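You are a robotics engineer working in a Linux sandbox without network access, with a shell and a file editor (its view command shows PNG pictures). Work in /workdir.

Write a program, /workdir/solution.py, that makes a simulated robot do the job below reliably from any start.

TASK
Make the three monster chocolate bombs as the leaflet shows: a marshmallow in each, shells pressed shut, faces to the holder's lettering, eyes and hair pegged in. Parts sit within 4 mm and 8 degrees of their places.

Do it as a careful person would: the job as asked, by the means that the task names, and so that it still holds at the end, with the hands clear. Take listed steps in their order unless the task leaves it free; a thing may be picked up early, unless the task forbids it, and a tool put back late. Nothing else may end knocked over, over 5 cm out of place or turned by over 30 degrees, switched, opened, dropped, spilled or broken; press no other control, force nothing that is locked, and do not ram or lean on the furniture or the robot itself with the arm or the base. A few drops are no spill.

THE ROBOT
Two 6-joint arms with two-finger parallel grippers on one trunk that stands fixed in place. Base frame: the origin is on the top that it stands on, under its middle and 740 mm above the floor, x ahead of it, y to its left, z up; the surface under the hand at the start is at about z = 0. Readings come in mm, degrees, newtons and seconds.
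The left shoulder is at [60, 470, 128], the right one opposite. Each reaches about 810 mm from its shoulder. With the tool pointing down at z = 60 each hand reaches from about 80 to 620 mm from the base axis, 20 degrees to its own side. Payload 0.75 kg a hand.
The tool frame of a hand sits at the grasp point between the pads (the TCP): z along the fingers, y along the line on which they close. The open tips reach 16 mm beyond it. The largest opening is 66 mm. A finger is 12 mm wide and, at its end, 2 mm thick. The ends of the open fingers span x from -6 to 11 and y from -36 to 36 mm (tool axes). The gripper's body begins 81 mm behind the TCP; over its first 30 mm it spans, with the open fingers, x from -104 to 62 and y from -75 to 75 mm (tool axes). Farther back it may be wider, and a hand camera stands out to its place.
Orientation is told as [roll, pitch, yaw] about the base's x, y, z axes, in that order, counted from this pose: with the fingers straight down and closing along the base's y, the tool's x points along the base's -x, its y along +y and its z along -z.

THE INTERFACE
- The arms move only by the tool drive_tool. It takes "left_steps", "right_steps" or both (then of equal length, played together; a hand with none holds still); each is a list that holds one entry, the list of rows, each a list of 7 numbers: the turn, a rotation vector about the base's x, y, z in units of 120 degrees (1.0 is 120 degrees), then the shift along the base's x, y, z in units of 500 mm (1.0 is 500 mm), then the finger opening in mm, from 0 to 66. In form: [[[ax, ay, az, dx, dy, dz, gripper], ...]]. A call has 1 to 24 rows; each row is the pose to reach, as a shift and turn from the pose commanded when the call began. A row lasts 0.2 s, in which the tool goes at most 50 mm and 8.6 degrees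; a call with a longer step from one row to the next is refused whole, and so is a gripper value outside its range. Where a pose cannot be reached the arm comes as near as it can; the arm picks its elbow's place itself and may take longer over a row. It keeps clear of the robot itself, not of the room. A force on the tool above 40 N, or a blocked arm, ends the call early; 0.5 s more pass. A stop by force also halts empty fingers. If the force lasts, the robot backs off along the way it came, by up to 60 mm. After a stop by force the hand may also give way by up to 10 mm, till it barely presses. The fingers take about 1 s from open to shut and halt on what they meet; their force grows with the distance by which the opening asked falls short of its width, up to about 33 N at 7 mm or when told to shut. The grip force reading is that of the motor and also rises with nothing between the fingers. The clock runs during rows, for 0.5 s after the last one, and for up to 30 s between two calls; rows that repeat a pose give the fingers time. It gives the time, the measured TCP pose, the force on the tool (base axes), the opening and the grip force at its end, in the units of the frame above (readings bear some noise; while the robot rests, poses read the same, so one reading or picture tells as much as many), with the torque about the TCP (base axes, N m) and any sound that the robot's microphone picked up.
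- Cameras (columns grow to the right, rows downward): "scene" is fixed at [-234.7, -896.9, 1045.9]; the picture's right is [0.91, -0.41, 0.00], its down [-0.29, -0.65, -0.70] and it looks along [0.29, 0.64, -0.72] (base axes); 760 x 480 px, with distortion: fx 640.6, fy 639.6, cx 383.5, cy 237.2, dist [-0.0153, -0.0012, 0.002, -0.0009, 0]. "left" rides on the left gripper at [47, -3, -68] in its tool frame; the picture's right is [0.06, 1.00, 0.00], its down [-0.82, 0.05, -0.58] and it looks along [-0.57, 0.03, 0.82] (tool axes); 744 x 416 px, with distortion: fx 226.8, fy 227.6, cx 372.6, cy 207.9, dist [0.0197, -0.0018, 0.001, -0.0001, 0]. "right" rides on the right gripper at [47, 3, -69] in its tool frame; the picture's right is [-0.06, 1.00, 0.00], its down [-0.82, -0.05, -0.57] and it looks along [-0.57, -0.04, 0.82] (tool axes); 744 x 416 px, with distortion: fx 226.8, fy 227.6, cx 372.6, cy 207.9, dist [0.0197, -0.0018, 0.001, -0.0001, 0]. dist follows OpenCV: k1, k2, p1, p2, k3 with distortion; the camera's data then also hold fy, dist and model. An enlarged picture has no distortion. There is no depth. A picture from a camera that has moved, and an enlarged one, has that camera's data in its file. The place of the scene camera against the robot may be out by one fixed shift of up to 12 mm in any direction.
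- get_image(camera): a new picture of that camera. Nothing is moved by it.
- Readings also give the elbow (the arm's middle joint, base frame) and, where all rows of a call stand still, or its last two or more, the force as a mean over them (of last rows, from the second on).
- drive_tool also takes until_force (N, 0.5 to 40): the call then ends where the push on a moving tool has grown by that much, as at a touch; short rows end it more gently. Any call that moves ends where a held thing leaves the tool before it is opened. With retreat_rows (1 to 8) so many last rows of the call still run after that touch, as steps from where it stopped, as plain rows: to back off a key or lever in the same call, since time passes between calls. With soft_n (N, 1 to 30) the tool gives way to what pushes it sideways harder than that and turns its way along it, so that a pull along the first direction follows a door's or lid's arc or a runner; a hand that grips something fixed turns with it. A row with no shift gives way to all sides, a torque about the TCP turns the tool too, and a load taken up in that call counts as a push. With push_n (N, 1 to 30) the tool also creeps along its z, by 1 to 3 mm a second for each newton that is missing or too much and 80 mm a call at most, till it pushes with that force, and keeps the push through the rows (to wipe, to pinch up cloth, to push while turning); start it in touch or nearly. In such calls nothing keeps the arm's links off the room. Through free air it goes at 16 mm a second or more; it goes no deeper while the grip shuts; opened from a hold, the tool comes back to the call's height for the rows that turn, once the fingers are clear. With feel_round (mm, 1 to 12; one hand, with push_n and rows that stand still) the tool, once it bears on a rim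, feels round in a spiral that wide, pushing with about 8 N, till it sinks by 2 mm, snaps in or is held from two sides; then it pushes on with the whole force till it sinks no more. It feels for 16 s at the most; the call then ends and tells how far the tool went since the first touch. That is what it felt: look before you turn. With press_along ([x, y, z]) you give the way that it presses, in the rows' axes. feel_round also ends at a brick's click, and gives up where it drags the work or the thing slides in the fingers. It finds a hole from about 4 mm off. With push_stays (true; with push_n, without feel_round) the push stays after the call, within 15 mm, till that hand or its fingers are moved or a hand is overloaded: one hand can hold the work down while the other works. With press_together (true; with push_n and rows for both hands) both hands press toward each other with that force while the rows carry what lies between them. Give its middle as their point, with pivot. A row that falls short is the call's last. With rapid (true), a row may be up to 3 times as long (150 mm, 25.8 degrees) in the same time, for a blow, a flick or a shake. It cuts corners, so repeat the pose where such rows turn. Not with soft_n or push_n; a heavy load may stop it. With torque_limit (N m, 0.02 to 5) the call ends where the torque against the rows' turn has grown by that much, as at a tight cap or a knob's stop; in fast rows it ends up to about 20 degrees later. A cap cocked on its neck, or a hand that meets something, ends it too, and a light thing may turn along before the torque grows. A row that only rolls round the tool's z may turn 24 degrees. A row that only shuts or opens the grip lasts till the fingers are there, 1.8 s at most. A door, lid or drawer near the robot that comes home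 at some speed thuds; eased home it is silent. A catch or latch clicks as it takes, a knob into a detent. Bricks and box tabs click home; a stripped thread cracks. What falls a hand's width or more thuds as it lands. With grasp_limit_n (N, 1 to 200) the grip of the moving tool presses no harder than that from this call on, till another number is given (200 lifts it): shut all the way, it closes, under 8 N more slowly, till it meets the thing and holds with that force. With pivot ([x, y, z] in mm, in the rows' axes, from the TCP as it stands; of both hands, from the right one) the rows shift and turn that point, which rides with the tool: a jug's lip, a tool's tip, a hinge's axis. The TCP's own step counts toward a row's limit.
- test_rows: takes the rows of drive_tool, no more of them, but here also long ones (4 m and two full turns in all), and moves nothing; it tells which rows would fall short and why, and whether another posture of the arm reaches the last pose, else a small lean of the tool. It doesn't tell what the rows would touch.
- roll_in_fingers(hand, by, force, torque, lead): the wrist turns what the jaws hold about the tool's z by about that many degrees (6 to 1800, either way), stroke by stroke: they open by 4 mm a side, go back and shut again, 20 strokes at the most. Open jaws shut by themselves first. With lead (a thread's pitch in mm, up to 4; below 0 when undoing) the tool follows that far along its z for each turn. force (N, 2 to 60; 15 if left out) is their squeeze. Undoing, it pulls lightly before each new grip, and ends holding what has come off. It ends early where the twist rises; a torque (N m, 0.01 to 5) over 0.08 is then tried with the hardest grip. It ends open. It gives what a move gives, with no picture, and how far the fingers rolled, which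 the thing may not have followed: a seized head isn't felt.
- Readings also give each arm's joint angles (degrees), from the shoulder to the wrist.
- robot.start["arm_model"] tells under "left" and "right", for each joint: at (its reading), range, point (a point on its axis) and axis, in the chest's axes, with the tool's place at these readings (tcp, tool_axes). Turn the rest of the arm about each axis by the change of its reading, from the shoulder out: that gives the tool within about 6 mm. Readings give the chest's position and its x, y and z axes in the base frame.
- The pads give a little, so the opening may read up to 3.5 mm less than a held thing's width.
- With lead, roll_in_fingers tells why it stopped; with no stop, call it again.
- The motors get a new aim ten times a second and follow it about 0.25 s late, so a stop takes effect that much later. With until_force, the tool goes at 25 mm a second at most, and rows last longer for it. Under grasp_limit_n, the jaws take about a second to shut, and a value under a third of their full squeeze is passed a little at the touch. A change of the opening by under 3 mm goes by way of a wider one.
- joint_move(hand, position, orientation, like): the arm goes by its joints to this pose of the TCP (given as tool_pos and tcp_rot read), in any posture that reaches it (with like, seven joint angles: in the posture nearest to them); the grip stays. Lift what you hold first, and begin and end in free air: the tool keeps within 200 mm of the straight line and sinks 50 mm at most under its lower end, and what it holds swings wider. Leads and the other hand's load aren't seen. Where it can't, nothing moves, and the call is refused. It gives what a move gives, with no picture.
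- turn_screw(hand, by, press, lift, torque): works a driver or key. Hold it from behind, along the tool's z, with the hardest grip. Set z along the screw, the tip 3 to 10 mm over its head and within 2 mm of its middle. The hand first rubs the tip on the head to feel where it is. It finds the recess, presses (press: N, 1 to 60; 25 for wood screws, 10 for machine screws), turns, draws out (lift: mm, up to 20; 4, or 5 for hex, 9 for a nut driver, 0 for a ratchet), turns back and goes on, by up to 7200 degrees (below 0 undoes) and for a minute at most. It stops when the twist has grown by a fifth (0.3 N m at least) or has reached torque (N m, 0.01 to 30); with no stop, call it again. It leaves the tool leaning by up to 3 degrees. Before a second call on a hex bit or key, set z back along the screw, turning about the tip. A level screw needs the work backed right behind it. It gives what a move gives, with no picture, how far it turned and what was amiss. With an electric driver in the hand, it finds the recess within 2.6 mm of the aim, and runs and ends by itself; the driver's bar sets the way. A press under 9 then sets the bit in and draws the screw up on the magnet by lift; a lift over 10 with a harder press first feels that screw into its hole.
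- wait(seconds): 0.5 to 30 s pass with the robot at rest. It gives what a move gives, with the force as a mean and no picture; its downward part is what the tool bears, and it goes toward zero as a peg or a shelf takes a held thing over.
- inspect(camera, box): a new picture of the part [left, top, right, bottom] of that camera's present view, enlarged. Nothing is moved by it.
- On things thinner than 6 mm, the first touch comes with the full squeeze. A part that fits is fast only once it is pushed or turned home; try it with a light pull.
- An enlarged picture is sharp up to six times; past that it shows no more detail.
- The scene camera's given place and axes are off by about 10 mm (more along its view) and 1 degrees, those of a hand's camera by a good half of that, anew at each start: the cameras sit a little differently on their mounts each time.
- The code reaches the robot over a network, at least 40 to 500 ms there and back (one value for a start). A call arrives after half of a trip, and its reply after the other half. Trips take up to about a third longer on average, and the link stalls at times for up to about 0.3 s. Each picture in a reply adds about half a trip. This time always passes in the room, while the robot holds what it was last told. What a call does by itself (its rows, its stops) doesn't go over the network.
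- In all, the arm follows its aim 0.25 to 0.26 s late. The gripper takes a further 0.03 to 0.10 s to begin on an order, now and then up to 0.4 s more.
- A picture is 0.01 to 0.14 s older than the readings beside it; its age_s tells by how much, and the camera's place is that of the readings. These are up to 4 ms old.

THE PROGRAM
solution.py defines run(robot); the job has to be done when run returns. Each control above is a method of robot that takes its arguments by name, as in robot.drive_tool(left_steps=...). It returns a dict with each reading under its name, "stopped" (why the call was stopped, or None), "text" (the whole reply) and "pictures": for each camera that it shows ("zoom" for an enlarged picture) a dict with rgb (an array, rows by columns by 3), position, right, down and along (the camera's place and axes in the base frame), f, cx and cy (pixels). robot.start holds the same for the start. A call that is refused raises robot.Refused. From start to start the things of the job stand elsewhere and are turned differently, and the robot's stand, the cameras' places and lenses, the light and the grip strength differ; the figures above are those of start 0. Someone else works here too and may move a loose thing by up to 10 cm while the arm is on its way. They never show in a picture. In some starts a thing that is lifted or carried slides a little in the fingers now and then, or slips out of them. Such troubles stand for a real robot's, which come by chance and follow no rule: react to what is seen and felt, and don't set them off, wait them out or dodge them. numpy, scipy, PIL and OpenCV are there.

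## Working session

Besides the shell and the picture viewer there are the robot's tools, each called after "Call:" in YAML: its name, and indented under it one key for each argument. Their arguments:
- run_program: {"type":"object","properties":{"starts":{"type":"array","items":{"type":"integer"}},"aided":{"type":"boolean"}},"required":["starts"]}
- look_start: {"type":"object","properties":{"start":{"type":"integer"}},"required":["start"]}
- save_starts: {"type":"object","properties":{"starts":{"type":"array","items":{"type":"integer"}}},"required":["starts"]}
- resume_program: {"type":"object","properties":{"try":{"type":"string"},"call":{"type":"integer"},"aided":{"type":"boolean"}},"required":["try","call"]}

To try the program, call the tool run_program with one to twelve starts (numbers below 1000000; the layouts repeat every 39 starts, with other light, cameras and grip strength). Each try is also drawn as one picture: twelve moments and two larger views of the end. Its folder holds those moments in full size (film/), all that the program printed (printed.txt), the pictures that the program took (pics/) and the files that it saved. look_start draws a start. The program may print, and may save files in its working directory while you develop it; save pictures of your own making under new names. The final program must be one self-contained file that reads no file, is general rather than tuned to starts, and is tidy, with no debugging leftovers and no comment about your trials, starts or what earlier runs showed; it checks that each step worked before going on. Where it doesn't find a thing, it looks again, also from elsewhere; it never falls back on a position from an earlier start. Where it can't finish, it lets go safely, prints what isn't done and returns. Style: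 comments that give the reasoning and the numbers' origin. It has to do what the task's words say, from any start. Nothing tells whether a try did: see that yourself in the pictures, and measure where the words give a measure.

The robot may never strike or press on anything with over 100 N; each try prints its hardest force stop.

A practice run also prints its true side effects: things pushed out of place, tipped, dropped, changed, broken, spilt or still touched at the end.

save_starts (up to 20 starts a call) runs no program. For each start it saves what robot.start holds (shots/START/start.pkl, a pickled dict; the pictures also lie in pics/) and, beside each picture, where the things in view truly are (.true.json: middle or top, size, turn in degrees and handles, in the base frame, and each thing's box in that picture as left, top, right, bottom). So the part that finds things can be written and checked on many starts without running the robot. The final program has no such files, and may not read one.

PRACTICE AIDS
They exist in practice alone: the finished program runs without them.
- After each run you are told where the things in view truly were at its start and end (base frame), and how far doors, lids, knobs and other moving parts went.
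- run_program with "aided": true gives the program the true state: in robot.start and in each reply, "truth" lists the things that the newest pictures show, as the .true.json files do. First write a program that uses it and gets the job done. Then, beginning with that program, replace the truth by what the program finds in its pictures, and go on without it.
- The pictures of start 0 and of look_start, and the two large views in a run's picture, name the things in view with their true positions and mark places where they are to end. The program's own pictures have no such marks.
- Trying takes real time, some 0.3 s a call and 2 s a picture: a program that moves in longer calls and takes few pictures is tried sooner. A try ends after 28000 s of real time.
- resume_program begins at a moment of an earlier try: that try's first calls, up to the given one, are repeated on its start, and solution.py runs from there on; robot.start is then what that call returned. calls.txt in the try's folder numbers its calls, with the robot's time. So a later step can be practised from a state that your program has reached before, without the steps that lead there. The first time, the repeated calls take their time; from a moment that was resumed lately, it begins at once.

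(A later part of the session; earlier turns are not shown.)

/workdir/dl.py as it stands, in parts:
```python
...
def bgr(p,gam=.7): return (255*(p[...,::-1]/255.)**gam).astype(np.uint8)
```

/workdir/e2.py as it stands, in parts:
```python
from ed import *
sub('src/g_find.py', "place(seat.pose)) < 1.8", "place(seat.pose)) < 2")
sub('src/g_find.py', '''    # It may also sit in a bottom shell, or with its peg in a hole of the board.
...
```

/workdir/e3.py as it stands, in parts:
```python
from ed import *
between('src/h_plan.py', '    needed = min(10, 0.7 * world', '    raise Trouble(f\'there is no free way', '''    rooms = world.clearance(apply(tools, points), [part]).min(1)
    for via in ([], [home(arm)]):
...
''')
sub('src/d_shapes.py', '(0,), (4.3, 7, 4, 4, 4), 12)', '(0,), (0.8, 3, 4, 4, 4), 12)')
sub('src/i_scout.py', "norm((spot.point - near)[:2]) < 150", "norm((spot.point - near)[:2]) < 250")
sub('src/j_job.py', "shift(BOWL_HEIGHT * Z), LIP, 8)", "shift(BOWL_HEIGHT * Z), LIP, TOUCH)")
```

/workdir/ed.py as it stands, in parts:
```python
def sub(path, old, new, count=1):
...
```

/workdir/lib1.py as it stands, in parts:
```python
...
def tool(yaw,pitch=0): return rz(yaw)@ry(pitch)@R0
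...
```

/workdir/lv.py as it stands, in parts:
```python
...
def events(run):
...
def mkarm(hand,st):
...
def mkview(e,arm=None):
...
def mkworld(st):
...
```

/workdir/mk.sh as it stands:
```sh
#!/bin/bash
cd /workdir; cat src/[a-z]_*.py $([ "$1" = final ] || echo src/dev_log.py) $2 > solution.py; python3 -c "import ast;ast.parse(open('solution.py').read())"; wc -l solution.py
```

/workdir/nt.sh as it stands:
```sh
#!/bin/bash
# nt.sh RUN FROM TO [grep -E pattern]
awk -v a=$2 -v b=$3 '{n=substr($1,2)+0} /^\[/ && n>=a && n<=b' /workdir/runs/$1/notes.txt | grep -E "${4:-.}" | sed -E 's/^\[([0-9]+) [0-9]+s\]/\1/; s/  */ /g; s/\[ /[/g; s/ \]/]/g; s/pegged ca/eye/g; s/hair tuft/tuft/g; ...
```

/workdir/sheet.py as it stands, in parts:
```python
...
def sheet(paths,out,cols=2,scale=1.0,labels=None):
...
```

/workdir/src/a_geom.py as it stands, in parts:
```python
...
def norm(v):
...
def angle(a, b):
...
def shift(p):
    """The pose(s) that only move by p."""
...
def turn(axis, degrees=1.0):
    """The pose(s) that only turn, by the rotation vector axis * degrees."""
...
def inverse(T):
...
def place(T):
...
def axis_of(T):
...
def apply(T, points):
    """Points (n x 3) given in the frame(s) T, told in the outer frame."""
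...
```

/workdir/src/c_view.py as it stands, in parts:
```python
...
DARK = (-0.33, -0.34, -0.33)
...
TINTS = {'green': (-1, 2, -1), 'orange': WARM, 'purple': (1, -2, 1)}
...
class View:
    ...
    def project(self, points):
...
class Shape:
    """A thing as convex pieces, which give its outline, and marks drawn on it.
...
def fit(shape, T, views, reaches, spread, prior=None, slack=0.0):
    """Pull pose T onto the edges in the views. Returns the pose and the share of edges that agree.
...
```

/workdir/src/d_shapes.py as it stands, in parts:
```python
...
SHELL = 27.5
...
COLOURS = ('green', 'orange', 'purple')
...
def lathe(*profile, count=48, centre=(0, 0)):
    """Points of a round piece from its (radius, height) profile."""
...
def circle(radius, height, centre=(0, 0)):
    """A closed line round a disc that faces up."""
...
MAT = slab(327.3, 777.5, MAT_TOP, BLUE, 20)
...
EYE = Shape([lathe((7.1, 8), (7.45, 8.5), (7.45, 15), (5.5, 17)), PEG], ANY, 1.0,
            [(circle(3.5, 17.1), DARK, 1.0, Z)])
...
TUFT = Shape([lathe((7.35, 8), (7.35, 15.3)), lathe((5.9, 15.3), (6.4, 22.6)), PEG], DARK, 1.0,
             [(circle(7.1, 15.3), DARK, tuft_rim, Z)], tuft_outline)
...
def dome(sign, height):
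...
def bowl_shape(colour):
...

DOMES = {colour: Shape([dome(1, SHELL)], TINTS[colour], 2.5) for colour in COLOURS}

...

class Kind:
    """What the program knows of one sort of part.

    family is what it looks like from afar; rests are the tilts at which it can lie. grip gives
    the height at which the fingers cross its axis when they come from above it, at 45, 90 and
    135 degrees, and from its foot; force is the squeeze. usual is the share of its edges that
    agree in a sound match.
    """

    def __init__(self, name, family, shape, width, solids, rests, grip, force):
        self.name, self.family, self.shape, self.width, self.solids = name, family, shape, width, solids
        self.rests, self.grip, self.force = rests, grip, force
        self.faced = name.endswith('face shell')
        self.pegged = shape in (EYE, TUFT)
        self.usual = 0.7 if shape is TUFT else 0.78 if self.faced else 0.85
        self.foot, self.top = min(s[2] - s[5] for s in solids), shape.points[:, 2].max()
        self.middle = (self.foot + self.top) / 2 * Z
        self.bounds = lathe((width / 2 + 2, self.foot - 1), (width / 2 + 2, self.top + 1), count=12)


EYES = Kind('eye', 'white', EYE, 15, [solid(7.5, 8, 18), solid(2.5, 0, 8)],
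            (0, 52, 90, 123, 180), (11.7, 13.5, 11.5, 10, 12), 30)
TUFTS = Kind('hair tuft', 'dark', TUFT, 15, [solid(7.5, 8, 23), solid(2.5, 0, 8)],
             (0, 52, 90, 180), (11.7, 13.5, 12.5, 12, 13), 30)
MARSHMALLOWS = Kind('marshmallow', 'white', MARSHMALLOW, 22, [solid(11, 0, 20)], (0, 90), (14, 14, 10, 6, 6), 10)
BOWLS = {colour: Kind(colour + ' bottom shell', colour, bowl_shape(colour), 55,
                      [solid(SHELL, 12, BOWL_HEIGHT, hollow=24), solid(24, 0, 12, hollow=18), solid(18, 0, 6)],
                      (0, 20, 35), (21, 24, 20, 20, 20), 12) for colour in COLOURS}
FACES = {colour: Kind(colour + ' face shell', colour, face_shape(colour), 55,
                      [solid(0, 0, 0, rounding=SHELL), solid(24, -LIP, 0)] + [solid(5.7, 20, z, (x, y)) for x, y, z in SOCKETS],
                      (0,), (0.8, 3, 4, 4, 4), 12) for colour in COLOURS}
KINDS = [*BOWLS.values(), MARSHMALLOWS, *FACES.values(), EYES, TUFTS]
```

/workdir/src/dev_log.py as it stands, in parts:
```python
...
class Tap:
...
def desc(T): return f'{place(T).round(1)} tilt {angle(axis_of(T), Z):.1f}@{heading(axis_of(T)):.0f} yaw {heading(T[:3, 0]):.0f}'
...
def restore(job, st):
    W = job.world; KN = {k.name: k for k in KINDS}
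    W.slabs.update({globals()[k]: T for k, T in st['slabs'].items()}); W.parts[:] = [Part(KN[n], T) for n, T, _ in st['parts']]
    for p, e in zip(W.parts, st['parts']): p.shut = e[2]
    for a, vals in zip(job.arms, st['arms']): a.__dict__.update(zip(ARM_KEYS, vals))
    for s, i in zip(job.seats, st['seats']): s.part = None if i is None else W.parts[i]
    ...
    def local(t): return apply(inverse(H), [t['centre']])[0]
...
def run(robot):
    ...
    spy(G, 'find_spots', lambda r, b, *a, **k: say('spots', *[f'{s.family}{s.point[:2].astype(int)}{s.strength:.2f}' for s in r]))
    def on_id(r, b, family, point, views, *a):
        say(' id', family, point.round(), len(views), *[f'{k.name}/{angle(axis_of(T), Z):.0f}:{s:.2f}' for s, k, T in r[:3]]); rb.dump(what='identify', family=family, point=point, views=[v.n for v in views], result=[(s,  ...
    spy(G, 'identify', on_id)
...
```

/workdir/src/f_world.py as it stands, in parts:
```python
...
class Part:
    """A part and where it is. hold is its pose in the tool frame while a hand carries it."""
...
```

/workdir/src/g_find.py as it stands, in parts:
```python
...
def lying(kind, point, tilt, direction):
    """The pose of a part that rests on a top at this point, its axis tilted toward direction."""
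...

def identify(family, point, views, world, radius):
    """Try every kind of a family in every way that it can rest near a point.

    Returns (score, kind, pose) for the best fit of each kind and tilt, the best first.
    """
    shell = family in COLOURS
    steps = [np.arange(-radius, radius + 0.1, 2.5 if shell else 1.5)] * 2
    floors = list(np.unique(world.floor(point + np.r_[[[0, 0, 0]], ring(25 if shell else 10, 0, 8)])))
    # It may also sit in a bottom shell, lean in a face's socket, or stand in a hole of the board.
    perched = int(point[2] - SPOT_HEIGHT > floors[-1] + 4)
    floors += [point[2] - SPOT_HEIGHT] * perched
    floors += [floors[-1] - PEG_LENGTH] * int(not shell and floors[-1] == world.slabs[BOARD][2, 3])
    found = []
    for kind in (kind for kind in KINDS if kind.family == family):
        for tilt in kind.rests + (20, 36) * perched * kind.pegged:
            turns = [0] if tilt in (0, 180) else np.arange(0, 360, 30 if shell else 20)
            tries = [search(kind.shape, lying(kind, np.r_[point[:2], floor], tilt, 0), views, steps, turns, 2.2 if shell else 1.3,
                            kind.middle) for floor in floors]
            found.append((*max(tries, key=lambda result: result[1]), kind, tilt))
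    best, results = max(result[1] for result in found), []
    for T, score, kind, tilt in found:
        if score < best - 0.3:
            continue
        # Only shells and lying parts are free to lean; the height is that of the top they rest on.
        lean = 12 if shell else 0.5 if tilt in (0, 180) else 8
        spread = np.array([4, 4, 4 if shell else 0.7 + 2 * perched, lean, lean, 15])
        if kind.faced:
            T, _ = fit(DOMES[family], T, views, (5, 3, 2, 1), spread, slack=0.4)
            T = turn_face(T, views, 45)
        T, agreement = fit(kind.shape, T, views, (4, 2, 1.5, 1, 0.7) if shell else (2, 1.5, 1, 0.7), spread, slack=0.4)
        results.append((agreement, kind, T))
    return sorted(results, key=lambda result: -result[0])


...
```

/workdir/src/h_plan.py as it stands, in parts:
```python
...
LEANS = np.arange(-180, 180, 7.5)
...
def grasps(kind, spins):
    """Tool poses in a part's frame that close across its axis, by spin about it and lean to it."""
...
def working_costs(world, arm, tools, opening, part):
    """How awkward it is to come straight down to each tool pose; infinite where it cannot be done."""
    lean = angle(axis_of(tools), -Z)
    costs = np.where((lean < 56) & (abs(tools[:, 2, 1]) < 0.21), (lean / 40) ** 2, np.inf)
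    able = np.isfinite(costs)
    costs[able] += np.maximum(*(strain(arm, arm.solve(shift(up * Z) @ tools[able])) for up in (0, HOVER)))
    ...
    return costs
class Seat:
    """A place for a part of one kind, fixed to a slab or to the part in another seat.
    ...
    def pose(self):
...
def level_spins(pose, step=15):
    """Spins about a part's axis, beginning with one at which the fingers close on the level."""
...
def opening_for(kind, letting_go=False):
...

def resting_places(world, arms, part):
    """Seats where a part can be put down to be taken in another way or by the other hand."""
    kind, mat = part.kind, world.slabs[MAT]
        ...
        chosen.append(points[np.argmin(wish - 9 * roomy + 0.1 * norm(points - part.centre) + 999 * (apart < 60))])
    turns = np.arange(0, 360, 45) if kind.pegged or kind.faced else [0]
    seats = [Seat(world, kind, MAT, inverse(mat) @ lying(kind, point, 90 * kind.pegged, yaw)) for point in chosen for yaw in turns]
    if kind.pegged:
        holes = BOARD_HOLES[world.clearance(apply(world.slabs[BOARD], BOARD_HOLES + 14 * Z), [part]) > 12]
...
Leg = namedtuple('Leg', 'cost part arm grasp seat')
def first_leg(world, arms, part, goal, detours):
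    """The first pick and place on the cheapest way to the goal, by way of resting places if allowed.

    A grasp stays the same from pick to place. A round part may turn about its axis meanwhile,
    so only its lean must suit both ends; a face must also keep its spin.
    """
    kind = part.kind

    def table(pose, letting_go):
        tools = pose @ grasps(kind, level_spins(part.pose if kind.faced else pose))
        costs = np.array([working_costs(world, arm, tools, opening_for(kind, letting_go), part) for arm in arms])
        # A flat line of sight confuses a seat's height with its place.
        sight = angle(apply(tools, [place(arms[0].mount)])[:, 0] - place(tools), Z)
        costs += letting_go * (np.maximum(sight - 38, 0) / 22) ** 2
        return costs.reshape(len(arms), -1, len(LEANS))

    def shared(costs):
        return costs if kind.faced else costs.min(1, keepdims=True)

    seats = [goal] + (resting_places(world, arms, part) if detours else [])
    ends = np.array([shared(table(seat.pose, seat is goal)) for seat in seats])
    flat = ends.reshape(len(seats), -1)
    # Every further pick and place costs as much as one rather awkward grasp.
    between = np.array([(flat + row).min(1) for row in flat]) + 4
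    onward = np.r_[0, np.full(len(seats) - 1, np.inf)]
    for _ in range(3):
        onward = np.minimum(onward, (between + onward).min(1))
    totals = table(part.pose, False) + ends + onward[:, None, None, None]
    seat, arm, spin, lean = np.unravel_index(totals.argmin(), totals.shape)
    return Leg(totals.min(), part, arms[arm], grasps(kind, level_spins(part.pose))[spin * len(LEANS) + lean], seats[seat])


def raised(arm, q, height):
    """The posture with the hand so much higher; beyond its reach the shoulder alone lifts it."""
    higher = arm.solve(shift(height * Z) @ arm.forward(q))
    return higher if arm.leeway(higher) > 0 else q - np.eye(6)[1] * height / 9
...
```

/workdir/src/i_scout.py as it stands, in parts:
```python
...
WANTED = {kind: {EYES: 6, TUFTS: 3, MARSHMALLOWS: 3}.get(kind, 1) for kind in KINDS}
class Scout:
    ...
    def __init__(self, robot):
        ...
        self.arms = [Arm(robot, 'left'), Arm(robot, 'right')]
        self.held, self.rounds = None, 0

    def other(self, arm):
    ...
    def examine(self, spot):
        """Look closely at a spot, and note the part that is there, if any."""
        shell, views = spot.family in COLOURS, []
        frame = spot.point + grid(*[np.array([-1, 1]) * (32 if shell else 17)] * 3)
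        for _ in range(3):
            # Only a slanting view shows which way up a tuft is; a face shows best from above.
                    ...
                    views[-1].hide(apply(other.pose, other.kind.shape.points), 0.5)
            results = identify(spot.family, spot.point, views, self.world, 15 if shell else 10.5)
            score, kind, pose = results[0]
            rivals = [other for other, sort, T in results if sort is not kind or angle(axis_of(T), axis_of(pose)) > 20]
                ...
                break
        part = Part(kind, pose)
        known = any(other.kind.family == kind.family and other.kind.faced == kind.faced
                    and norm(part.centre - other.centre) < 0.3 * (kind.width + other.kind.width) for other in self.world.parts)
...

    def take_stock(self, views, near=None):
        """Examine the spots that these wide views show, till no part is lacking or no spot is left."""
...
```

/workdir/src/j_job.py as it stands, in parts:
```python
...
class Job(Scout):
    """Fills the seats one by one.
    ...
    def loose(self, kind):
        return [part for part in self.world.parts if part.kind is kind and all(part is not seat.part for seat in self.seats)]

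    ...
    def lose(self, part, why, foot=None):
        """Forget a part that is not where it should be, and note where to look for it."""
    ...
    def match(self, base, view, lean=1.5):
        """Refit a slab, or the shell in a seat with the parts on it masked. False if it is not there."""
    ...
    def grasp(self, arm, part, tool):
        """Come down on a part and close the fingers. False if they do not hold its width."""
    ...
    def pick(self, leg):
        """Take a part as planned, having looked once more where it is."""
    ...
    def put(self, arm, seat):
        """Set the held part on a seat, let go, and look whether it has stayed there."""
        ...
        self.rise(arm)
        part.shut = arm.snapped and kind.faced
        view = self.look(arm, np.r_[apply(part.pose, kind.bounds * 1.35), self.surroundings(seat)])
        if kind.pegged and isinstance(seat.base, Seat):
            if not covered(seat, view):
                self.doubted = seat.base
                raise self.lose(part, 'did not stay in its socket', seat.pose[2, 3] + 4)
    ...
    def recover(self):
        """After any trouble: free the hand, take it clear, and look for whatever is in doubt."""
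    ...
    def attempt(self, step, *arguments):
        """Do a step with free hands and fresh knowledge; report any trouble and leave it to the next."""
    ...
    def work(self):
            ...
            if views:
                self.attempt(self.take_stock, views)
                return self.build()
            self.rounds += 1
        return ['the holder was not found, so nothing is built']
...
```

```bash
cd /workdir; W=200 ./nt.sh 023_start6 245 400 ' id g|-> g'; cat > t46.py <<'E'
from lv import *
E=events('023_start6'); VE={e['n']:e for e in E if e['what']=='view'}
ims=[];lab=[]
for e in E:
    if e['what']=='identify' and e['family']=='green' and e['n']>245 and e['result'][0][0]>.5:
        for n in e['views']:
            if n in lab: continue
            v=mkview(VE[n]); T=e['result'][0][2]; c=v.project(apply(T,[20*Z]))[0]; d=v.local(place(T))[2]; h=40*v.f/d; out=400; k=out/(2*h)
            ims.append(cv2.warpAffine(bgr(v.rgb,.6),np.array([[k,0,out/2-k*c[0]],[0,k,out/2-k*c[1]]]),(out,out),flags=cv2.INTER_CUBIC)); lab.append(n)
for e in E:
    if e['what']=='identify' and e['family'] in COLOURS and e['n']<245 and 'bottom' in e['result'][0][1]:
        n=e['views'][0]; v=mkview(VE[n]); T=e['result'][0][2]; c=v.project(apply(T,[20*Z]))[0]; d=v.local(place(T))[2]; h=40*v.f/d; out=400; k=out/(2*h)
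        ims.append(cv2.warpAffine(bgr(v.rgb,.6),np.array([[k,0,out/2-k*c[0]],[0,k,out/2-k*c[1]]]),(out,out),flags=cv2.INTER_CUBIC)); lab.append(n)
sheet(ims[:4]+ims[-2:],'v/s1.png',3,1,lab[:4]+lab[-2:]); print(lab)
E
python3 t46.py
```

```text
245 id g [475 355 9] 2 gF/48:0.05 gB/36:0.04 gB/0:0.00
253 id g [543 343 9] 1 gB/0:0.77 gB/0:0.77 gB/50:0.36
253 -> gB [538.7 348 17.1] tilt 0.3@-16 yaw -146
344 id g [551 347 9] 1 gB/9:0.52 gB/10:0.41 gB/19:0.34
346 id g [551 347 9] 2 gB/1:0.72 gB/1:0.70 gB/25:0.23
346 -> gB [538.1 347.8 17.7] tilt 0.8@-39 yaw 144
388 id g [551 347 9] 1 gB/1:0.75 gB/1:0.74 gB/48:0.54
390 id g [551 347 9] 2 gB/0:0.75 gB/0:0.75 gB/1:0.75
390 -> gB [537.9 347.8 17.2] tilt 0.5@40 yaw -130
[253, 344, 346, 388, 390, 431, 433, 481, 85, 87, 91, 91]
```

View /workdir/v/s1.png

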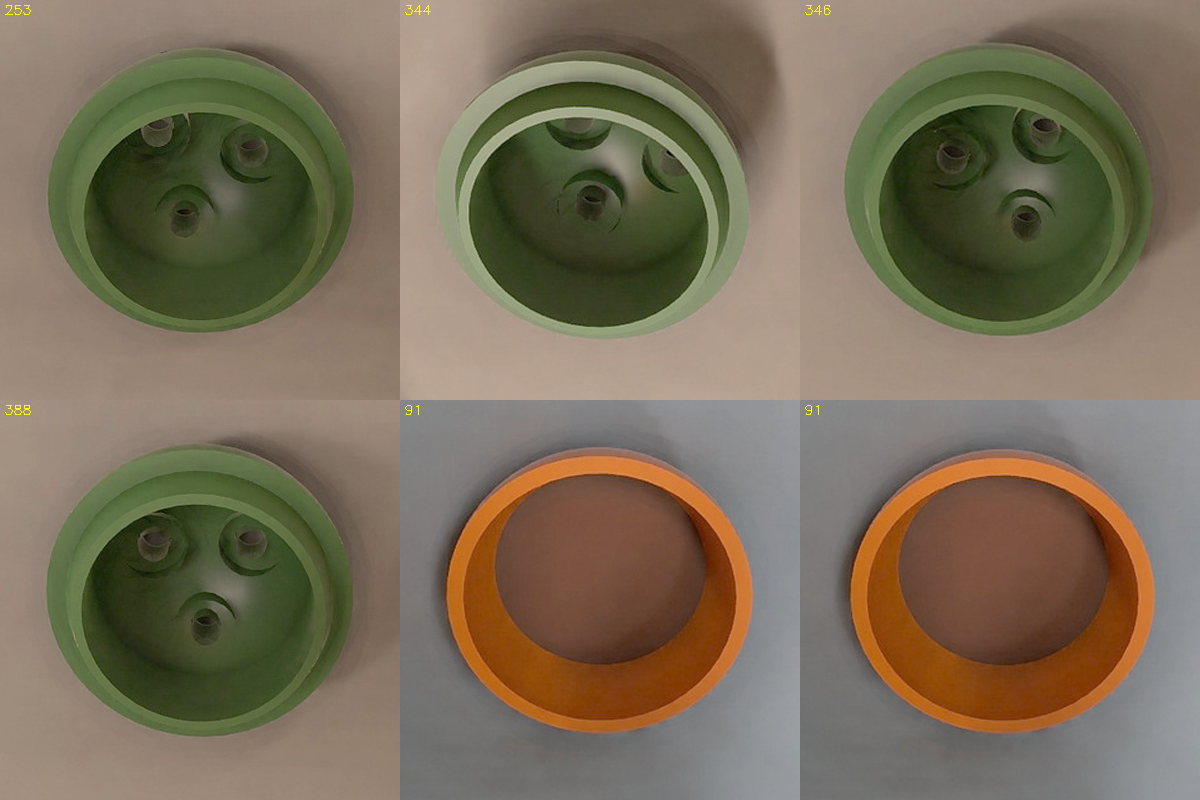

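```bash
cd /workdir; cat > t47.py <<'E'
from lv import *
E=events('023_start6'); VE={e['n']:e for e in E if e['what']=='view'}
V=[mkview(VE[n]) for n in (344,346,388,390)]
for r in (21,21.5,22,22.5):
  for lip in (4.5,5,5.5,6):
    sh=Shape([dome(1,SHELL),lathe((r+1.8,0),(r+1.8,-lip))],TINTS['green'],2.5,[(circle(r,-lip)[::-1],DARK,1.0,-Z)])
    T=shift([538,348,28.4])@turn(Y,180)
    T,a=fit(sh,T,V,(4,2,1.5,1,.7,.5),np.array([4,4,4,12,12,15]),slack=1)
    print(r,lip,round(a,3),place(T).round(1),angle(axis_of(T),Z).round(1))
E
python3 t47.py
```

```text
21 4.5 0.606 [538.1 348.   28.8] 178.1
21 5 0.629 [538.2 348.1  28.4] 178.7
21 5.5 0.561 [538.2 348.1  28.1] 179.0
21 6 0.522 [538.2 348.2  28. ] 179.3
21.5 4.5 0.556 [538.  348.   28.4] 179.8
21.5 5 0.45 [538.1 348.   28.2] 179.1
21.5 5.5 0.412 [538.3 347.9  28.1] 177.4
21.5 6 0.396 [538.3 347.9  28.2] 177.5
22 4.5 0.464 [538.  347.9  28.5] 179.6
22 5 0.306 [538.3 348.1  28.1] 173.0
22 5.5 0.333 [538.5 348.2  27. ] 172.8
22 6 0.307 [538.5 348.   27. ] 173.3
22.5 4.5 0.272 [538.2 348.1  28.6] 171.2
22.5 5 0.277 [538.2 348.2  27.7] 170.2
22.5 5.5 0.278 [538.3 348.3  27.2] 170.5
22.5 6 0.281 [538.4 348.   28.1] 173.3
```

```bash
cd /workdir; sed -i 's/(21,21.5,22,22.5)/(19.8,20.2,20.6)/; s/(4.5,5,5.5,6)/(4.5,5,5.5)/' t47.py; python3 t47.py
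```

```text
19.8 4.5 0.56 [537.9 347.7  28.7] 179.5
19.8 5 0.532 [537.9 347.8  28.8] 179.6
19.8 5.5 0.527 [538.  347.9  28.9] 179.2
20.2 4.5 0.617 [538.  347.9  28.5] 179.8
20.2 5 0.612 [537.9 347.8  28.6] 179.8
20.2 5.5 0.593 [537.9 347.7  28.8] 179.7
20.6 4.5 0.617 [537.9 347.9  29.7] 178.6
20.6 5 0.697 [538.  348.   29.1] 179.2
20.6 5.5 0.84 [538.  348.   28.5] 179.8
```

```bash
cd /workdir; cp -r src src_023; python3 - <<'E'
from ed import *
f='src/d_shapes.py'
sub(f,"""DOMES = {colour""","""def hollow_shape(colour):
    \"\"\"A face seen from below: the lip that fits into the bottom shell rings its dark hollow.\"\"\"
    return Shape([dome(1, SHELL), lathe((22.4, 0), (22.4, -5.5))], TINTS[colour], 2.5, [(circle(20.6, -5.5)[::-1], DARK, 1.0, -Z)])


DOMES = {colour""")
between(f,"class Kind:","EYES = Kind",'''class Kind:
    """What the program knows of one sort of part.

    family is what it looks like from afar; rests are the tilts at which it can lie. grip gives
    the height at which the fingers cross its axis when they come from above it, at 45, 90 and
    135 degrees, and from its foot; force is the squeeze. usual is the share of its edges that
    agree in a sound match.
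    """

    def __init__(self, name, family, shape, width, solids, rests, grip, force):
        self.name, self.family, self.shape, self.width, self.solids = name, family, shape, width, solids
        self.rests, self.grip, self.force = rests, grip, force
        self.stands_for, self.rights_at = self, None
        self.faced = name.endswith('face shell')
        self.pegged = shape in (EYE, TUFT)
        self.usual = 0.7 if shape is TUFT else 0.78 if self.faced else 0.85
        self.foot, self.top = min(s[2] - s[5] for s in solids), shape.points[:, 2].max()
        self.middle = (self.foot + self.top) / 2 * Z
        self.bounds = lathe((width / 2 + 2, self.foot - 1), (width / 2 + 2, self.top + 1), count=12)

    def overturned(self, shape, rests, grip, rights_at):
        """The kind that stands for this one while it lies upside down; let go at the tilt rights_at, it falls upright."""
        kind = Kind(self.name + ', upside down,', self.family, shape, self.width, self.solids, rests, grip, self.force)
        kind.stands_for, kind.rights_at = self, rights_at
        return kind


''')
s=open(f).read()
s+='''# A shell that has fallen may lie upside down. A face's weight acts about 14 mm above its rim, so
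# it rights itself from up to 63 degrees; a bottom shell rolls upright from more than 90.
OVERTURNED = ([FACES[colour].overturned(hollow_shape(colour), (143, 180), (2,) * 5, 57) for colour in COLOURS]
              + [BOWLS[colour].overturned(bowl_shape(colour), (180,), (15, 15, 15, 15, 18), 75) for colour in COLOURS])
'''
open(f,'w').write(s)

f='src/g_find.py'
sub(f,'''def identify(family, point, views, world, radius):
    """Try every kind of a family in every way that it can rest near a point.''','''def identify(kinds, point, views, world):
    """Try these kinds of one family in every way that they can rest near a point.''')
sub(f,'''    shell = family in COLOURS
    steps = [np.arange(-radius, radius + 0.1, 2.5 if shell else 1.5)] * 2
''','''    shell = kinds[0].family in COLOURS
    steps = [np.arange(-15, 15.1, 2.5) if shell else np.arange(-10.5, 10.6, 1.5)] * 2
''')
sub(f,"    for kind in (kind for kind in KINDS if kind.family == family):","    for kind in kinds:")
sub(f,"        if score < best - 0.3:\n","        # A face's score is low till its marks are turned into place.\n        if score < best - 0.3 and not kind.faced:\n")
sub(f,"fit(DOMES[family], T","fit(DOMES[kind.family], T")

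f='src/h_plan.py'
sub(f,"    costs = np.where((lean < 56) &","    costs = np.where((lean < (72 if part.kind.rights_at else 56)) &")
sub(f,'''def resting_places(world, arms, part):
    """Seats where a part can be put down to be taken in another way or by the other hand."""''','''def resting_places(world, arms, part, tilts):
    """Seats where a part can be put down at these tilts, to be taken in another way or by the other hand."""''')
sub(f,'''    turns = np.arange(0, 360, 45) if kind.pegged or kind.faced else [0]
    seats = [Seat(world, kind, MAT, inverse(mat) @ lying(kind, point, 90 * kind.pegged, yaw)) for point in chosen for yaw in turns]
''','''    seats = [Seat(world, kind, MAT, inverse(mat) @ lying(kind, point, tilt, yaw)) for point in chosen for tilt in tilts
             for yaw in (np.arange(0, 360, 45) if tilt % 180 or kind.faced else [0])]
''')
between(f,'''    A grasp stays the same from pick''','def raised','''    A grasp stays the same from pick to place. A round part may turn about its axis meanwhile,
    so only its lean must suit both ends; a face must also keep its spin. The way of an
    overturned shell ends where it can be let go so that it falls upright.
    """
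    kind = part.kind

    def table(pose, opening, sighted):
        tools = pose @ grasps(kind, level_spins(part.pose if kind.faced else pose))
        costs = np.array([working_costs(world, arm, tools, opening, part) for arm in arms])
        # A flat line of sight confuses a thing's height with its place.
        sight = angle(apply(tools, [place(arms[0].mount)])[:, 0] - place(tools), Z)
        costs += sighted * (np.maximum(sight - 38, 0) / 22) ** 2
        return costs.reshape(len(arms), -1, len(LEANS))

    def shared(costs):
        return costs if kind.faced else costs.min(1, keepdims=True)

    goals = resting_places(world, arms, part, kind.rights_at - np.array([0, 15])) if kind.rights_at else [goal]
    seats = goals + (resting_places(world, arms, part, [180 if kind.rights_at else 90 * kind.pegged]) if detours else [])
    ends = np.array([shared(table(seat.pose, opening_for(kind, seat is goal), seat is goal)) for seat in seats])
    flat = ends.reshape(len(seats), -1)
    # Every further pick and place costs as much as one rather awkward grasp.
    between = np.array([(flat + row).min(1) for row in flat]) + 4
    onward = np.array([angle(axis_of(seat.pose), Z) / 15 * (seat is not goal) if seat in goals else np.inf for seat in seats])
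    for _ in range(3):
        onward = np.minimum(onward, (between + onward).min(1))
    totals = table(part.pose, opening_for(kind), bool(kind.rights_at)) + ends + onward[:, None, None, None]
    seat, arm, spin, lean = np.unravel_index(totals.argmin(), totals.shape)
    return Leg(totals.min(), part, arms[arm], grasps(kind, level_spins(part.pose))[spin * len(LEANS) + lean], seats[seat])


''')

f='src/i_scout.py'
sub(f,"        self.held, self.rounds = None, 0\n","        self.held, self.rounds, self.sought = None, 0, KINDS\n")
sub(f,"""        shell, views = spot.family in COLOURS, []
""","""        shell, views = spot.family in COLOURS, []
        kinds = [kind for kind in self.sought if kind.family == spot.family and (self.missing(kind.stands_for) or not shell)]
""")
sub(f,"identify(spot.family, spot.point, views, self.world, 15 if shell else 10.5)","identify(kinds, spot.point, views, self.world)")
between(f,"        known = any(other.kind.family","    def take_stock",'''        known = any(other.kind.family == kind.family and norm(part.centre - other.centre) < 0.3 * (kind.width + other.kind.width)
                    for other in self.world.parts)
        # Only a face can share its place with another part of its family.
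        if good and (kind.faced or not known):
            self.world.parts.append(part)

    def missing(self, kind):
        return max(WANTED[kind] - sum(part.kind.stands_for is kind for part in self.world.parts), 0)

    def lacking(self, family):
        return sum(self.missing(kind) for kind in KINDS if kind.family == family)

''')

f='src/j_job.py'
sub(f,"if part.kind is kind and all(part is not seat.part","if part.kind.stands_for is kind and all(part is not seat.part")
sub(f,"""        part.shut = arm.snapped and kind.faced
""","""        part.shut = arm.snapped and kind.faced
        if kind.rights_at:
            self.lose(part, 'was let go')
            return
""")
sub(f,"""                self.attempt(self.take_stock, views)
""","""                self.attempt(self.take_stock, views)
                self.sought = KINDS + OVERTURNED
""")
f='src/dev_log.py'
sub(f,"def on_id(r, b, family, point, views, *a):\n","def on_id(r, b, kinds, point, views, *a):\n        family = kinds[0].family\n")
sub(f,"KN = {k.name: k for k in KINDS}","KN = {k.name: k for k in KINDS + OVERTURNED}")
sub('lv.py',"for k in KINDS}","for k in KINDS+OVERTURNED}")
E
cat > t48.py <<'E'
from lv import *
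import time
E=events('023_start6'); VE={e['n']:e for e in E if e['what']=='view'}
def fmt(R): return ' '.join(f"{k.name[6:]}/{angle(axis_of(T),Z):.0f}:{s:.2f}" for s,k,T in R[:4])
for e in E:
    if e['what']=='identify' and e['family'] in COLOURS and e['n']<400:
        V=[mkview(VE[n]) for n in e['views']]; W=mkworld(VE[e['views'][-1]]['state']); t=time.time()
        print(e['n'],len(V),e['result'][0][1],'|',fmt(identify([k for k in KINDS+OVERTURNED if k.family==e['family']],e['point'],V,W)),round(time.time()-t,1))
st=VE[253]['state']; W=mkworld(st); arms=[mkarm(h,st) for h in ('left','right')]
for kind,T in ((OVERTURNED[0],shift([538,348,28.4])@turn(Y,180)),(OVERTURNED[0],lying(OVERTURNED[0],np.array([380,200,12]),180,0)),(OVERTURNED[0],lying(OVERTURNED[0],np.array([380,200,12]),143,0)),(OVERTURNED[0],lying(OVERTURNED[0],np.array([380,200,12]),143,90)),(OVERTURNED[3],lying(OVERTURNED[3],np.array([380,200,12]),180,0)),(OVERTURNED[3],lying(OVERTURNED[3],np.array([110,200,0]),180,0))):
    p=Part(kind,T); W.parts.append(p); t=time.time()
    leg=first_leg(W,arms,p,None,True); tool=p.pose@leg.grasp
    print(kind.name,place(T).round(),round(leg.cost,1),leg.arm.hand,'lean',angle(axis_of(tool),-Z).round(),'cam z',tool[2,0].round(2),'seat',place(leg.seat.pose).round(),angle(axis_of(leg.seat.pose),Z).round(),round(time.time()-t,1)); W.parts.pop()
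E
python3 t48.py
```

```text
85 1 green bottom shell | bottom shell/1:0.80 bottom shell/1:0.80 bottom shell, upside down,/168:0.66 bottom shell/46:0.64 0.5
87 1 purple bottom shell |  bottom shell/0:0.81  bottom shell/0:0.81  bottom shell, upside down,/169:0.63  bottom shell/51:0.56 0.4
89 1 purple face shell |  bottom shell, upside down,/178:0.89  face shell/2:0.79  bottom shell/16:0.21 0.3
91 1 orange bottom shell |  bottom shell/1:0.76  bottom shell/1:0.74  bottom shell/1:0.73  bottom shell, upside down,/167:0.64 0.4
93 2 orange bottom shell |  bottom shell/1:0.79  bottom shell/0:0.78  bottom shell/0:0.77  face shell, upside down,/176:0.44 0.7
95 1 green face shell | bottom shell, upside down,/153:0.85 face shell/26:0.84 face shell, upside down,/146:0.22 bottom shell/22:0.20 0.5
97 1 orange face shell |  bottom shell, upside down,/171:0.89  face shell/9:0.82  bottom shell/16:0.30  bottom shell/31:0.22 0.4
243 1 green face shell | face shell, upside down,/150:0.10 face shell/48:0.05 bottom shell/2:0.00 bottom shell/21:0.00 0.4
245 2 green face shell | face shell, upside down,/148:0.05 bottom shell/33:0.03 face shell/14:0.03 bottom shell/5:0.00 0.8
253 1 green bottom shell | face shell, upside down,/180:0.92 bottom shell/0:0.78 bottom shell/0:0.77 bottom shell, upside down,/175:0.42 0.5
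344 1 green bottom shell | face shell, upside down,/179:0.93 bottom shell, upside down,/162:0.58 bottom shell/9:0.48 face shell, upside down,/145:0.41 0.4
346 2 green bottom shell | face shell, upside down,/179:0.92 bottom shell/1:0.74 bottom shell/1:0.70 face shell, upside down,/145:0.25 0.7
388 1 green bottom shell | face shell, upside down,/180:0.92 bottom shell/1:0.76 bottom shell/1:0.75 bottom shell/47:0.55 0.4
390 2 green bottom shell | face shell, upside down,/180:0.92 bottom shell/0:0.76 bottom shell/0:0.76 bottom shell/0:0.75 0.7
green face shell, upside down, [538. 348.  28.] 9.4 left lean 53.0 cam z 0.79 seat [426. 367.  35.] 57.0 2.6
green face shell, upside down, [380. 200.  40.] 9.5 left lean 52.0 cam z 0.79 seat [426. 367.  35.] 57.0 2.6
green face shell, upside down, [373. 200.  39.] 6.6 left lean 23.0 cam z 0.39 seat [426. 367.  35.] 57.0 2.5
green face shell, upside down, [380. 193.  39.] 6.0 left lean 46.0 cam z 0.71 seat [421. 352.  31.] 42.0 2.5
green bottom shell, upside down, [380. 200.  35.] 9.0 left lean 45.0 cam z 0.71 seat [418. 350.  34.] 75.0 2.0
green bottom shell, upside down, [110. 200.  23.] 9.0 left lean 45.0 cam z 0.71 seat [418. 350.  34.] 75.0 1.9
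```

```bash
cd /workdir; python3 - <<'E'
from ed import *
f='src/d_shapes.py'
sub(f,"""        kind.stands_for, kind.rights_at = self, rights_at
""","""        kind.stands_for, kind.rights_at, kind.usual = self, rights_at, 0.85 if self.faced else 0.95
""")
f='src/g_find.py'
sub(f,"""    Returns (score, kind, pose) for the best fit of each kind and tilt, the best first.
""","""    Returns (merit, kind, pose) for the best fit of each kind and tilt, the best first. The merit
    is by how much more of its edges agree than is usual for the kind.
""")
sub(f,"results.append((agreement, kind, T))","results.append((agreement - kind.usual, kind, T))")
f='src/i_scout.py'
between(f,"            score, kind, pose = results[0]","        part = Part(kind, pose)",'''            merit, kind, pose = results[0]
            rivals = [other for other, sort, T in results if sort is not kind or angle(axis_of(T), axis_of(pose)) > 20]
            good = merit > -0.2
            if good and merit > max(rivals + [-1]) + 0.15 / len(views) and (merit > -0.08 or len(views) > 1):
                break
            if merit < -0.35 and len(views) > 1:
                break
''')
sub('src/dev_log.py',"{angle(axis_of(T), Z):.0f}:{s:.2f}","{angle(axis_of(T), Z):.0f}:{s + k.usual:.2f}")
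E
cat > exp/flip.py <<'E'

def flip_build(job, old=Job.build):
    say = job.robot.say
    for kind, shape, grip in ((FACES['green'], DOMES['green'], (4,) * 5), (BOWLS['orange'], BOWLS['orange'].shape, (20,) * 5), (FACES['purple'], DOMES['purple'], (4,) * 5)):
        part = next(p for p in job.world.parts if p.kind is kind)
        part.kind = kind.overturned(shape, (0,), grip, 135 - 10 * kind.faced); part.kind.usual = .8
        part.kind.name = kind.name
        try:
            job.recover()
            leg = first_leg(job.world, job.arms, part, None, False)
            say('FLIP', kind.name, leg.cost, desc(leg.seat.pose))
            job.pick(leg); job.put(leg.arm, leg.seat); job.recover()
        except Trouble as t:
            say('FLIP failed', t); part.kind = kind; job.upset = True
    job.seats = job.seats[:9]
    return old(job)
Job.build = flip_build
Job.straighten = lambda job, seat: True
def some(job, family, old=Job.lacking): return old(job, family)
E
./mk.sh dev exp/flip.py; sed -i 's/s\/green\/g\/g;/s\/, upside down,\/^\/g; s\/green\/g\/g;/' nt.sh
```

```text
2173 solution.py
```

Call:
run_program:
  starts: [21,23]
  aided: true

```text
start 21: the program ran to its end; ended at 1184 s after 603 calls; force stops 0; side effects: none; picture: runs/025_start21/film.png
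truly, at the start (base frame, mm): case holder middle [290.0, 8.0, 26.0], turned -90.0 degrees; green bottom shell middle [314.0, 185.0, 24.0], turned 88.0 degrees; large marshmallow middle [156.0, -149.0, 22.0], turned 72.0 degrees; pegged candy eye middle [457.0, -44.0, 21.0], turned 4.0 degrees; pegged candy eye middle [187.0, -268.0, 21.0], turned -123.0 degrees; hair tuft middle [374.0, 82.0, 24.0], turned -89.0 degrees; orange bottom shell middle [177.0, 178.0, 24.0], turned 174.0 degrees; large marshmallow middle [390.0, 31.0, 22.0], turned -20.0 degrees; pegged candy eye middle [356.0, -196.0, 21.0], turned 107.0 degrees; pegged candy eye middle [439.0, -356.0, 21.0], turned -79.0 degrees; hair tuft middle [197.0, 10.0, 24.0], turned 108.0 degrees; purple bottom shell middle [145.0, -89.0, 24.0], turned 6.0 degrees; large marshmallow middle [354.0, -310.0, 22.0], turned -47.0 degrees; pegged candy eye middle [268.0, -379.0, 21.0], turned 152.0 degrees; pegged candy eye middle [260.0, -314.0, 21.0], turned 28.0 degrees; hair tuft middle [343.0, -348.0, 24.0], turned 159.0 degrees
truly, at the end (base frame, mm): case holder middle [290.0, 8.0, 26.0], turned -90.0 degrees; green bottom shell middle [291.0, 93.0, 38.0], turned 85.0 degrees; large marshmallow middle [292.0, 10.0, 45.0], turned 76.0 degrees; pegged candy eye middle [457.0, -44.0, 21.0], turned 4.0 degrees; pegged candy eye middle [187.0, -268.0, 21.0], turned -123.0 degrees; hair tuft middle [374.0, 82.0, 24.0], turned -89.0 degrees; orange bottom shell middle [292.0, 8.0, 38.0], turned -51.0 degrees; large marshmallow middle [290.0, 93.0, 45.0], turned -22.0 degrees; pegged candy eye middle [356.0, -196.0, 21.0], turned 107.0 degrees; pegged candy eye middle [439.0, -356.0, 21.0], turned -79.0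 degrees; hair tuft middle [197.0, 10.0, 24.0], turned 108.0 degrees; purple bottom shell middle [291.0, -78.0, 38.0], turned 9.0 degrees; large marshmallow middle [291.0, -77.0, 45.0], turned -51.0 degrees; pegged candy eye middle [268.0, -379.0, 21.0], turned 152.0 degrees; pegged candy eye middle [260.0, -314.0, 21.0], turned 28.0 degrees; hair tuft middle [343.0, -348.0, 24.0], turned 159.0 degrees
All three bombs are made.
VERDICT off (232.5, 'eye') tilt 0 yaws [62, 62, 64] unseen 0 troubles 6

start 23: the program ran to its end; ended at 1031 s after 483 calls; force stops 0; side effects: none; picture: runs/025_start23/film.png
truly, at the start (base frame, mm): case holder middle [290.0, 8.0, 26.0], turned -90.0 degrees; green bottom shell middle [263.0, 229.0, 24.0], turned 35.0 degrees; large marshmallow middle [434.0, -225.0, 22.0], turned 89.0 degrees; pegged candy eye middle [459.0, -307.0, 21.0], turned 97.0 degrees; pegged candy eye middle [207.0, -165.0, 21.0], turned -162.0 degrees; hair tuft middle [493.0, -284.0, 12.0], turned -179.0 degrees; orange bottom shell middle [458.0, 290.0, 24.0], turned -41.0 degrees; large marshmallow middle [371.0, 69.0, 22.0], turned 0.0 degrees; pegged candy eye middle [410.0, -91.0, 21.0], turned -63.0 degrees; pegged candy eye middle [187.0, -37.0, 21.0], turned -33.0 degrees; hair tuft middle [367.0, -100.0, 24.0], turned -29.0 degrees; purple bottom shell middle [183.0, 142.0, 24.0], turned -25.0 degrees; large marshmallow middle [439.0, -347.0, 22.0], turned 155.0 degrees; pegged candy eye middle [149.0, -292.0, 21.0], turned -41.0 degrees; pegged candy eye middle [247.0, -157.0, 21.0], turned 73.0 degrees; hair tuft middle [242.0, -354.0, 24.0], turned -180.0 degrees
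truly, at the end (base frame, mm): case holder middle [290.0, 8.0, 26.0], turned -90.0 degrees; green bottom shell middle [290.0, 92.0, 38.0], turned 35.0 degrees; large marshmallow middle [290.0, 7.0, 45.0], turned 89.0 degrees; pegged candy eye middle [459.0, -307.0, 21.0], turned 97.0 degrees; pegged candy eye middle [207.0, -165.0, 21.0], turned -162.0 degrees; hair tuft middle [493.0, -284.0, 12.0], turned -179.0 degrees; orange bottom shell middle [291.0, 9.0, 38.0], turned -104.0 degrees; large marshmallow middle [290.0, 93.0, 45.0], turned 6.0 degrees; pegged candy eye middle [410.0, -91.0, 21.0], turned -63.0 degrees; pegged candy eye middle [187.0, -37.0, 21.0], turned -33.0 degrees; hair tuft middle [367.0, -100.0, 24.0], turned -29.0 degrees; purple bottom shell middle [290.0, -78.0, 38.0], turned 86.0 degrees; large marshmallow middle [289.0, -78.0, 45.0], turned 156.0 degrees; pegged candy eye middle [149.0, -292.0, 21.0], turned -41.0 degrees; pegged candy eye middle [247.0, -157.0, 21.0], turned 73.0 degrees; hair tuft middle [242.0, -354.0, 24.0], turned -180.0 degrees
All three bombs are made.
VERDICT off (211.1, 'tuft') tilt 0 yaws [-10, -10, 13] unseen 0 troubles 1
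```

```bash
cd /workdir; W=170 ./nt.sh 025_start21 120 999 'FLIP|PLAN [gop][BF]|TROUBLE|STOP|DO| id [gop]|-> [gop]|hold.*\^|follow.*\^|snap'; echo; W=170 ./nt.sh 025_start23 120 999 'FLIP|PLAN [gop][BF]|TROUBLE|STOP|DO| id [gop]|-> [gop]|snap'
```

```text
136 FLIP gF 11.371090618448768 [416.6 274.2 39.5] tilt 110.0@45 yaw -135
154 id g [424 282 21] 1 gF^/179:0.96 gF/32:0.35 gF^/167:0.33
154 -> gF^ [444.7 297.4 29.6] tilt 179.2@-6 yaw -1
154 FLIP oB 13.18848834516163 [184.1 206.6 47.3] tilt 120.0@180 yaw -0
171 id o [174 207 21] 1 oB^/155:0.71 oB/2:0.28 oB/52:0.28
173 id o [174 207 21] 2 oB^/152:0.74 oB/7:0.17 oB/14:0.15
175 id o [174 207 21] 3 oB^/152:0.70 oB/13:0.14 oB/23:0.13
183 id o [151 209 21] 1 oB^/178:1.00 oB/13:0.67 oB/17:0.39
183 -> oB^ [152.6 208.4 22.8] tilt 178.4@-26 yaw 178
183 FLIP pF 11.339246547227045 [349.1 346.1 39.5] tilt 110.0@90 yaw -90
200 id p [349 357 21] 1 pF/28:0.36 pF^/154:0.22 pF^/166:0.22
202 id p [349 357 21] 2 pF/31:0.38 pF^/170:0.33 pF^/165:0.18
210 id p [353 379 21] 1 pF^/180:0.91 pF^/125:0.48 pF/11:0.32
210 -> pF^ [352.2 380.9 29.1] tilt 179.6@-161 yaw 172
237 TROUBLE the oB^ is not in the fingers as it was
237 DO put_back
248 id o [152 208 20] 1 oB^/177:0.99 oB/14:0.66 oB/13:0.49
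248 -> oB^ [151.9 207.5 22.5] tilt 177.3@-14 yaw -178
258 TROUBLE the oB^ is not in the fingers as it was
258 DO put_back
269 id o [151 207 19] 1 oB^/178:0.99 oB/13:0.61 oB/27:0.24
269 -> oB^ [153.5 207.1 22.6] tilt 177.9@0 yaw -178
279 TROUBLE the oB^ is not in the fingers as it was
279 DO put_back
290 id o [153 208 19] 1 oB^/177:0.99 oB/13:0.60 oB/30:0.24
290 -> oB^ [153 205.7 22.5] tilt 177.3@-6 yaw -177
300 TROUBLE the oB^ is not in the fingers as it was
300 DO put_back
311 id o [153 206 20] 1 oB^/179:0.99 oB/13:0.63 oB/22:0.24
311 -> oB^ [152.5 207.1 22.9] tilt 178.6@-18 yaw 169
322 TROUBLE the oB^ is not in the fingers as it was
322 DO put_back
333 id o [152 207 20] 1 oB^/179:1.00 oB/12:0.64 oB/32:0.24
333 -> oB^ [153 207.9 22.8] tilt 178.8@2 yaw 176
344 TROUBLE the oB^ is not in the fingers as it was
344 DO put_back
356 id o [153 209 19] 1 oB^/177:0.99 oB/14:0.65 oB/14:0.44
356 -> oB^ [151.4 208.1 22.5] tilt 177.3@-17 yaw 176
373 id o [174 207 21] 1 oB/41:0.15 oB/37:0.08 oB/6:0.02
375 id o [174 207 21] 2 oB/51:0.11 oB/3:0.05 oB/33:0.04
383 id o [143 207 21] 1 oB/0:0.90 oB/0:0.90 oB/50:0.57
383 -> oB [141.9 206.6 23.3] tilt 0.2@97 yaw 97
482 id g [174 207 21] 1 gF/52:0.13 gF^/148:0.10 gF^/175:0.08
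484 id g [174 207 21] 2 gF/44:0.11 gF^/136:0.09 gF^/178:0.06
492 id g [144 204 21] 1 gF/2:0.80 gF^/165:0.25 gF^/149:0.19
492 -> gF [144.2 204.1 28.5] tilt 1.9@81 yaw -108
523 TEXT ['heard: snap']
551 TEXT ['heard: snap']
569 id p [424 357 21] 1 pF/2:0.79 pF^/147:0.23 pF^/163:0.14
569 -> pF [423.9 378.3 30] tilt 2.2@35 yaw -90
599 TEXT ['heard: snap']
600 DO straighten
600 DO straighten
600 DO straighten

126 FLIP gF 11.261722382462107 [403.9 344.5 39.5] tilt 110.0@90 yaw -90
145 id g [404 355 21] 1 gF/35:0.26 gF^/158:0.20 gF^/162:0.18
147 id g [404 355 21] 2 gF/1:0.22 gF^/159:0.21 gF^/158:0.18
155 id g [406 382 21] 1 gF^/179:0.94 gF^/149:0.37 gF/12:0.28
155 -> gF^ [404.3 383.2 28.9] tilt 179.3@-130 yaw 172
155 FLIP oB 15.503075786123876 [183.4 24.8 47.3] tilt 120.0@135 yaw -45
177 id o [176 32 21] 1 oB^/179:0.99 oF/44:0.46
177 -> oB^ [163.5 47.3 22.7] tilt 179.3@-160 yaw 179
185 id o [115 -7 9] 1 oF/17:0.80 oF^/174:0.28 oF^/146:0.22
185 -> oF [112.9 -6.8 22.2] tilt 16.9@-179 yaw 81
185 FLIP pF 11.93717978639668 [401.1 -5.5 39.5] tilt 110.0@90 yaw -90
203 id p [401 5 21] 1 pF/31:0.39 pF^/136:0.13 pF^/168:0.05
205 id p [401 5 21] 2 pF/24:0.14 pF^/145:0.13 pF^/173:0.06
214 id p [401 37 21] 1 pF^/179:0.89 pF^/129:0.45 pF/15:0.35
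214 -> pF^ [397.6 36.6 28.9] tilt 179.3@-116 yaw 173
247 id o [353 230 21] 1 oB/0:0.94 oB/0:0.93 oB/44:0.63
247 -> oB [371 242.9 24.3] tilt 0.3@-127 yaw -23
344 id g [429 355 21] 1 gF/0:0.82 gF^/137:0.09 gF^/163:0.08
344 -> gF [431 384.3 29.3] tilt 0.4@-110 yaw 58
379 TEXT ['heard: snap']
409 TEXT ['heard: snap']
421 TROUBLE the hand finds no room for its work on the pF^
421 DO put_back
432 id p [397 37 22] 1 pF^/179:0.92 pF^/130:0.31 pF/25:0.23
432 -> pF^ [398.4 35.2 29.1] tilt 179.2@-179 yaw 172
451 id p [398 -345 21] 1 pF/34:0.19 pF^/141:0.21 pF^/165:0.06
453 id p [398 -345 21] 2 pF/1:0.76 pF^/137:0.09 pF^/175:0.06
453 -> pF [398.4 -372.1 30] tilt 0.9@-60 yaw 161
480 TEXT ['heard: snap']
481 DO straighten
481 DO straighten
481 DO straighten
```

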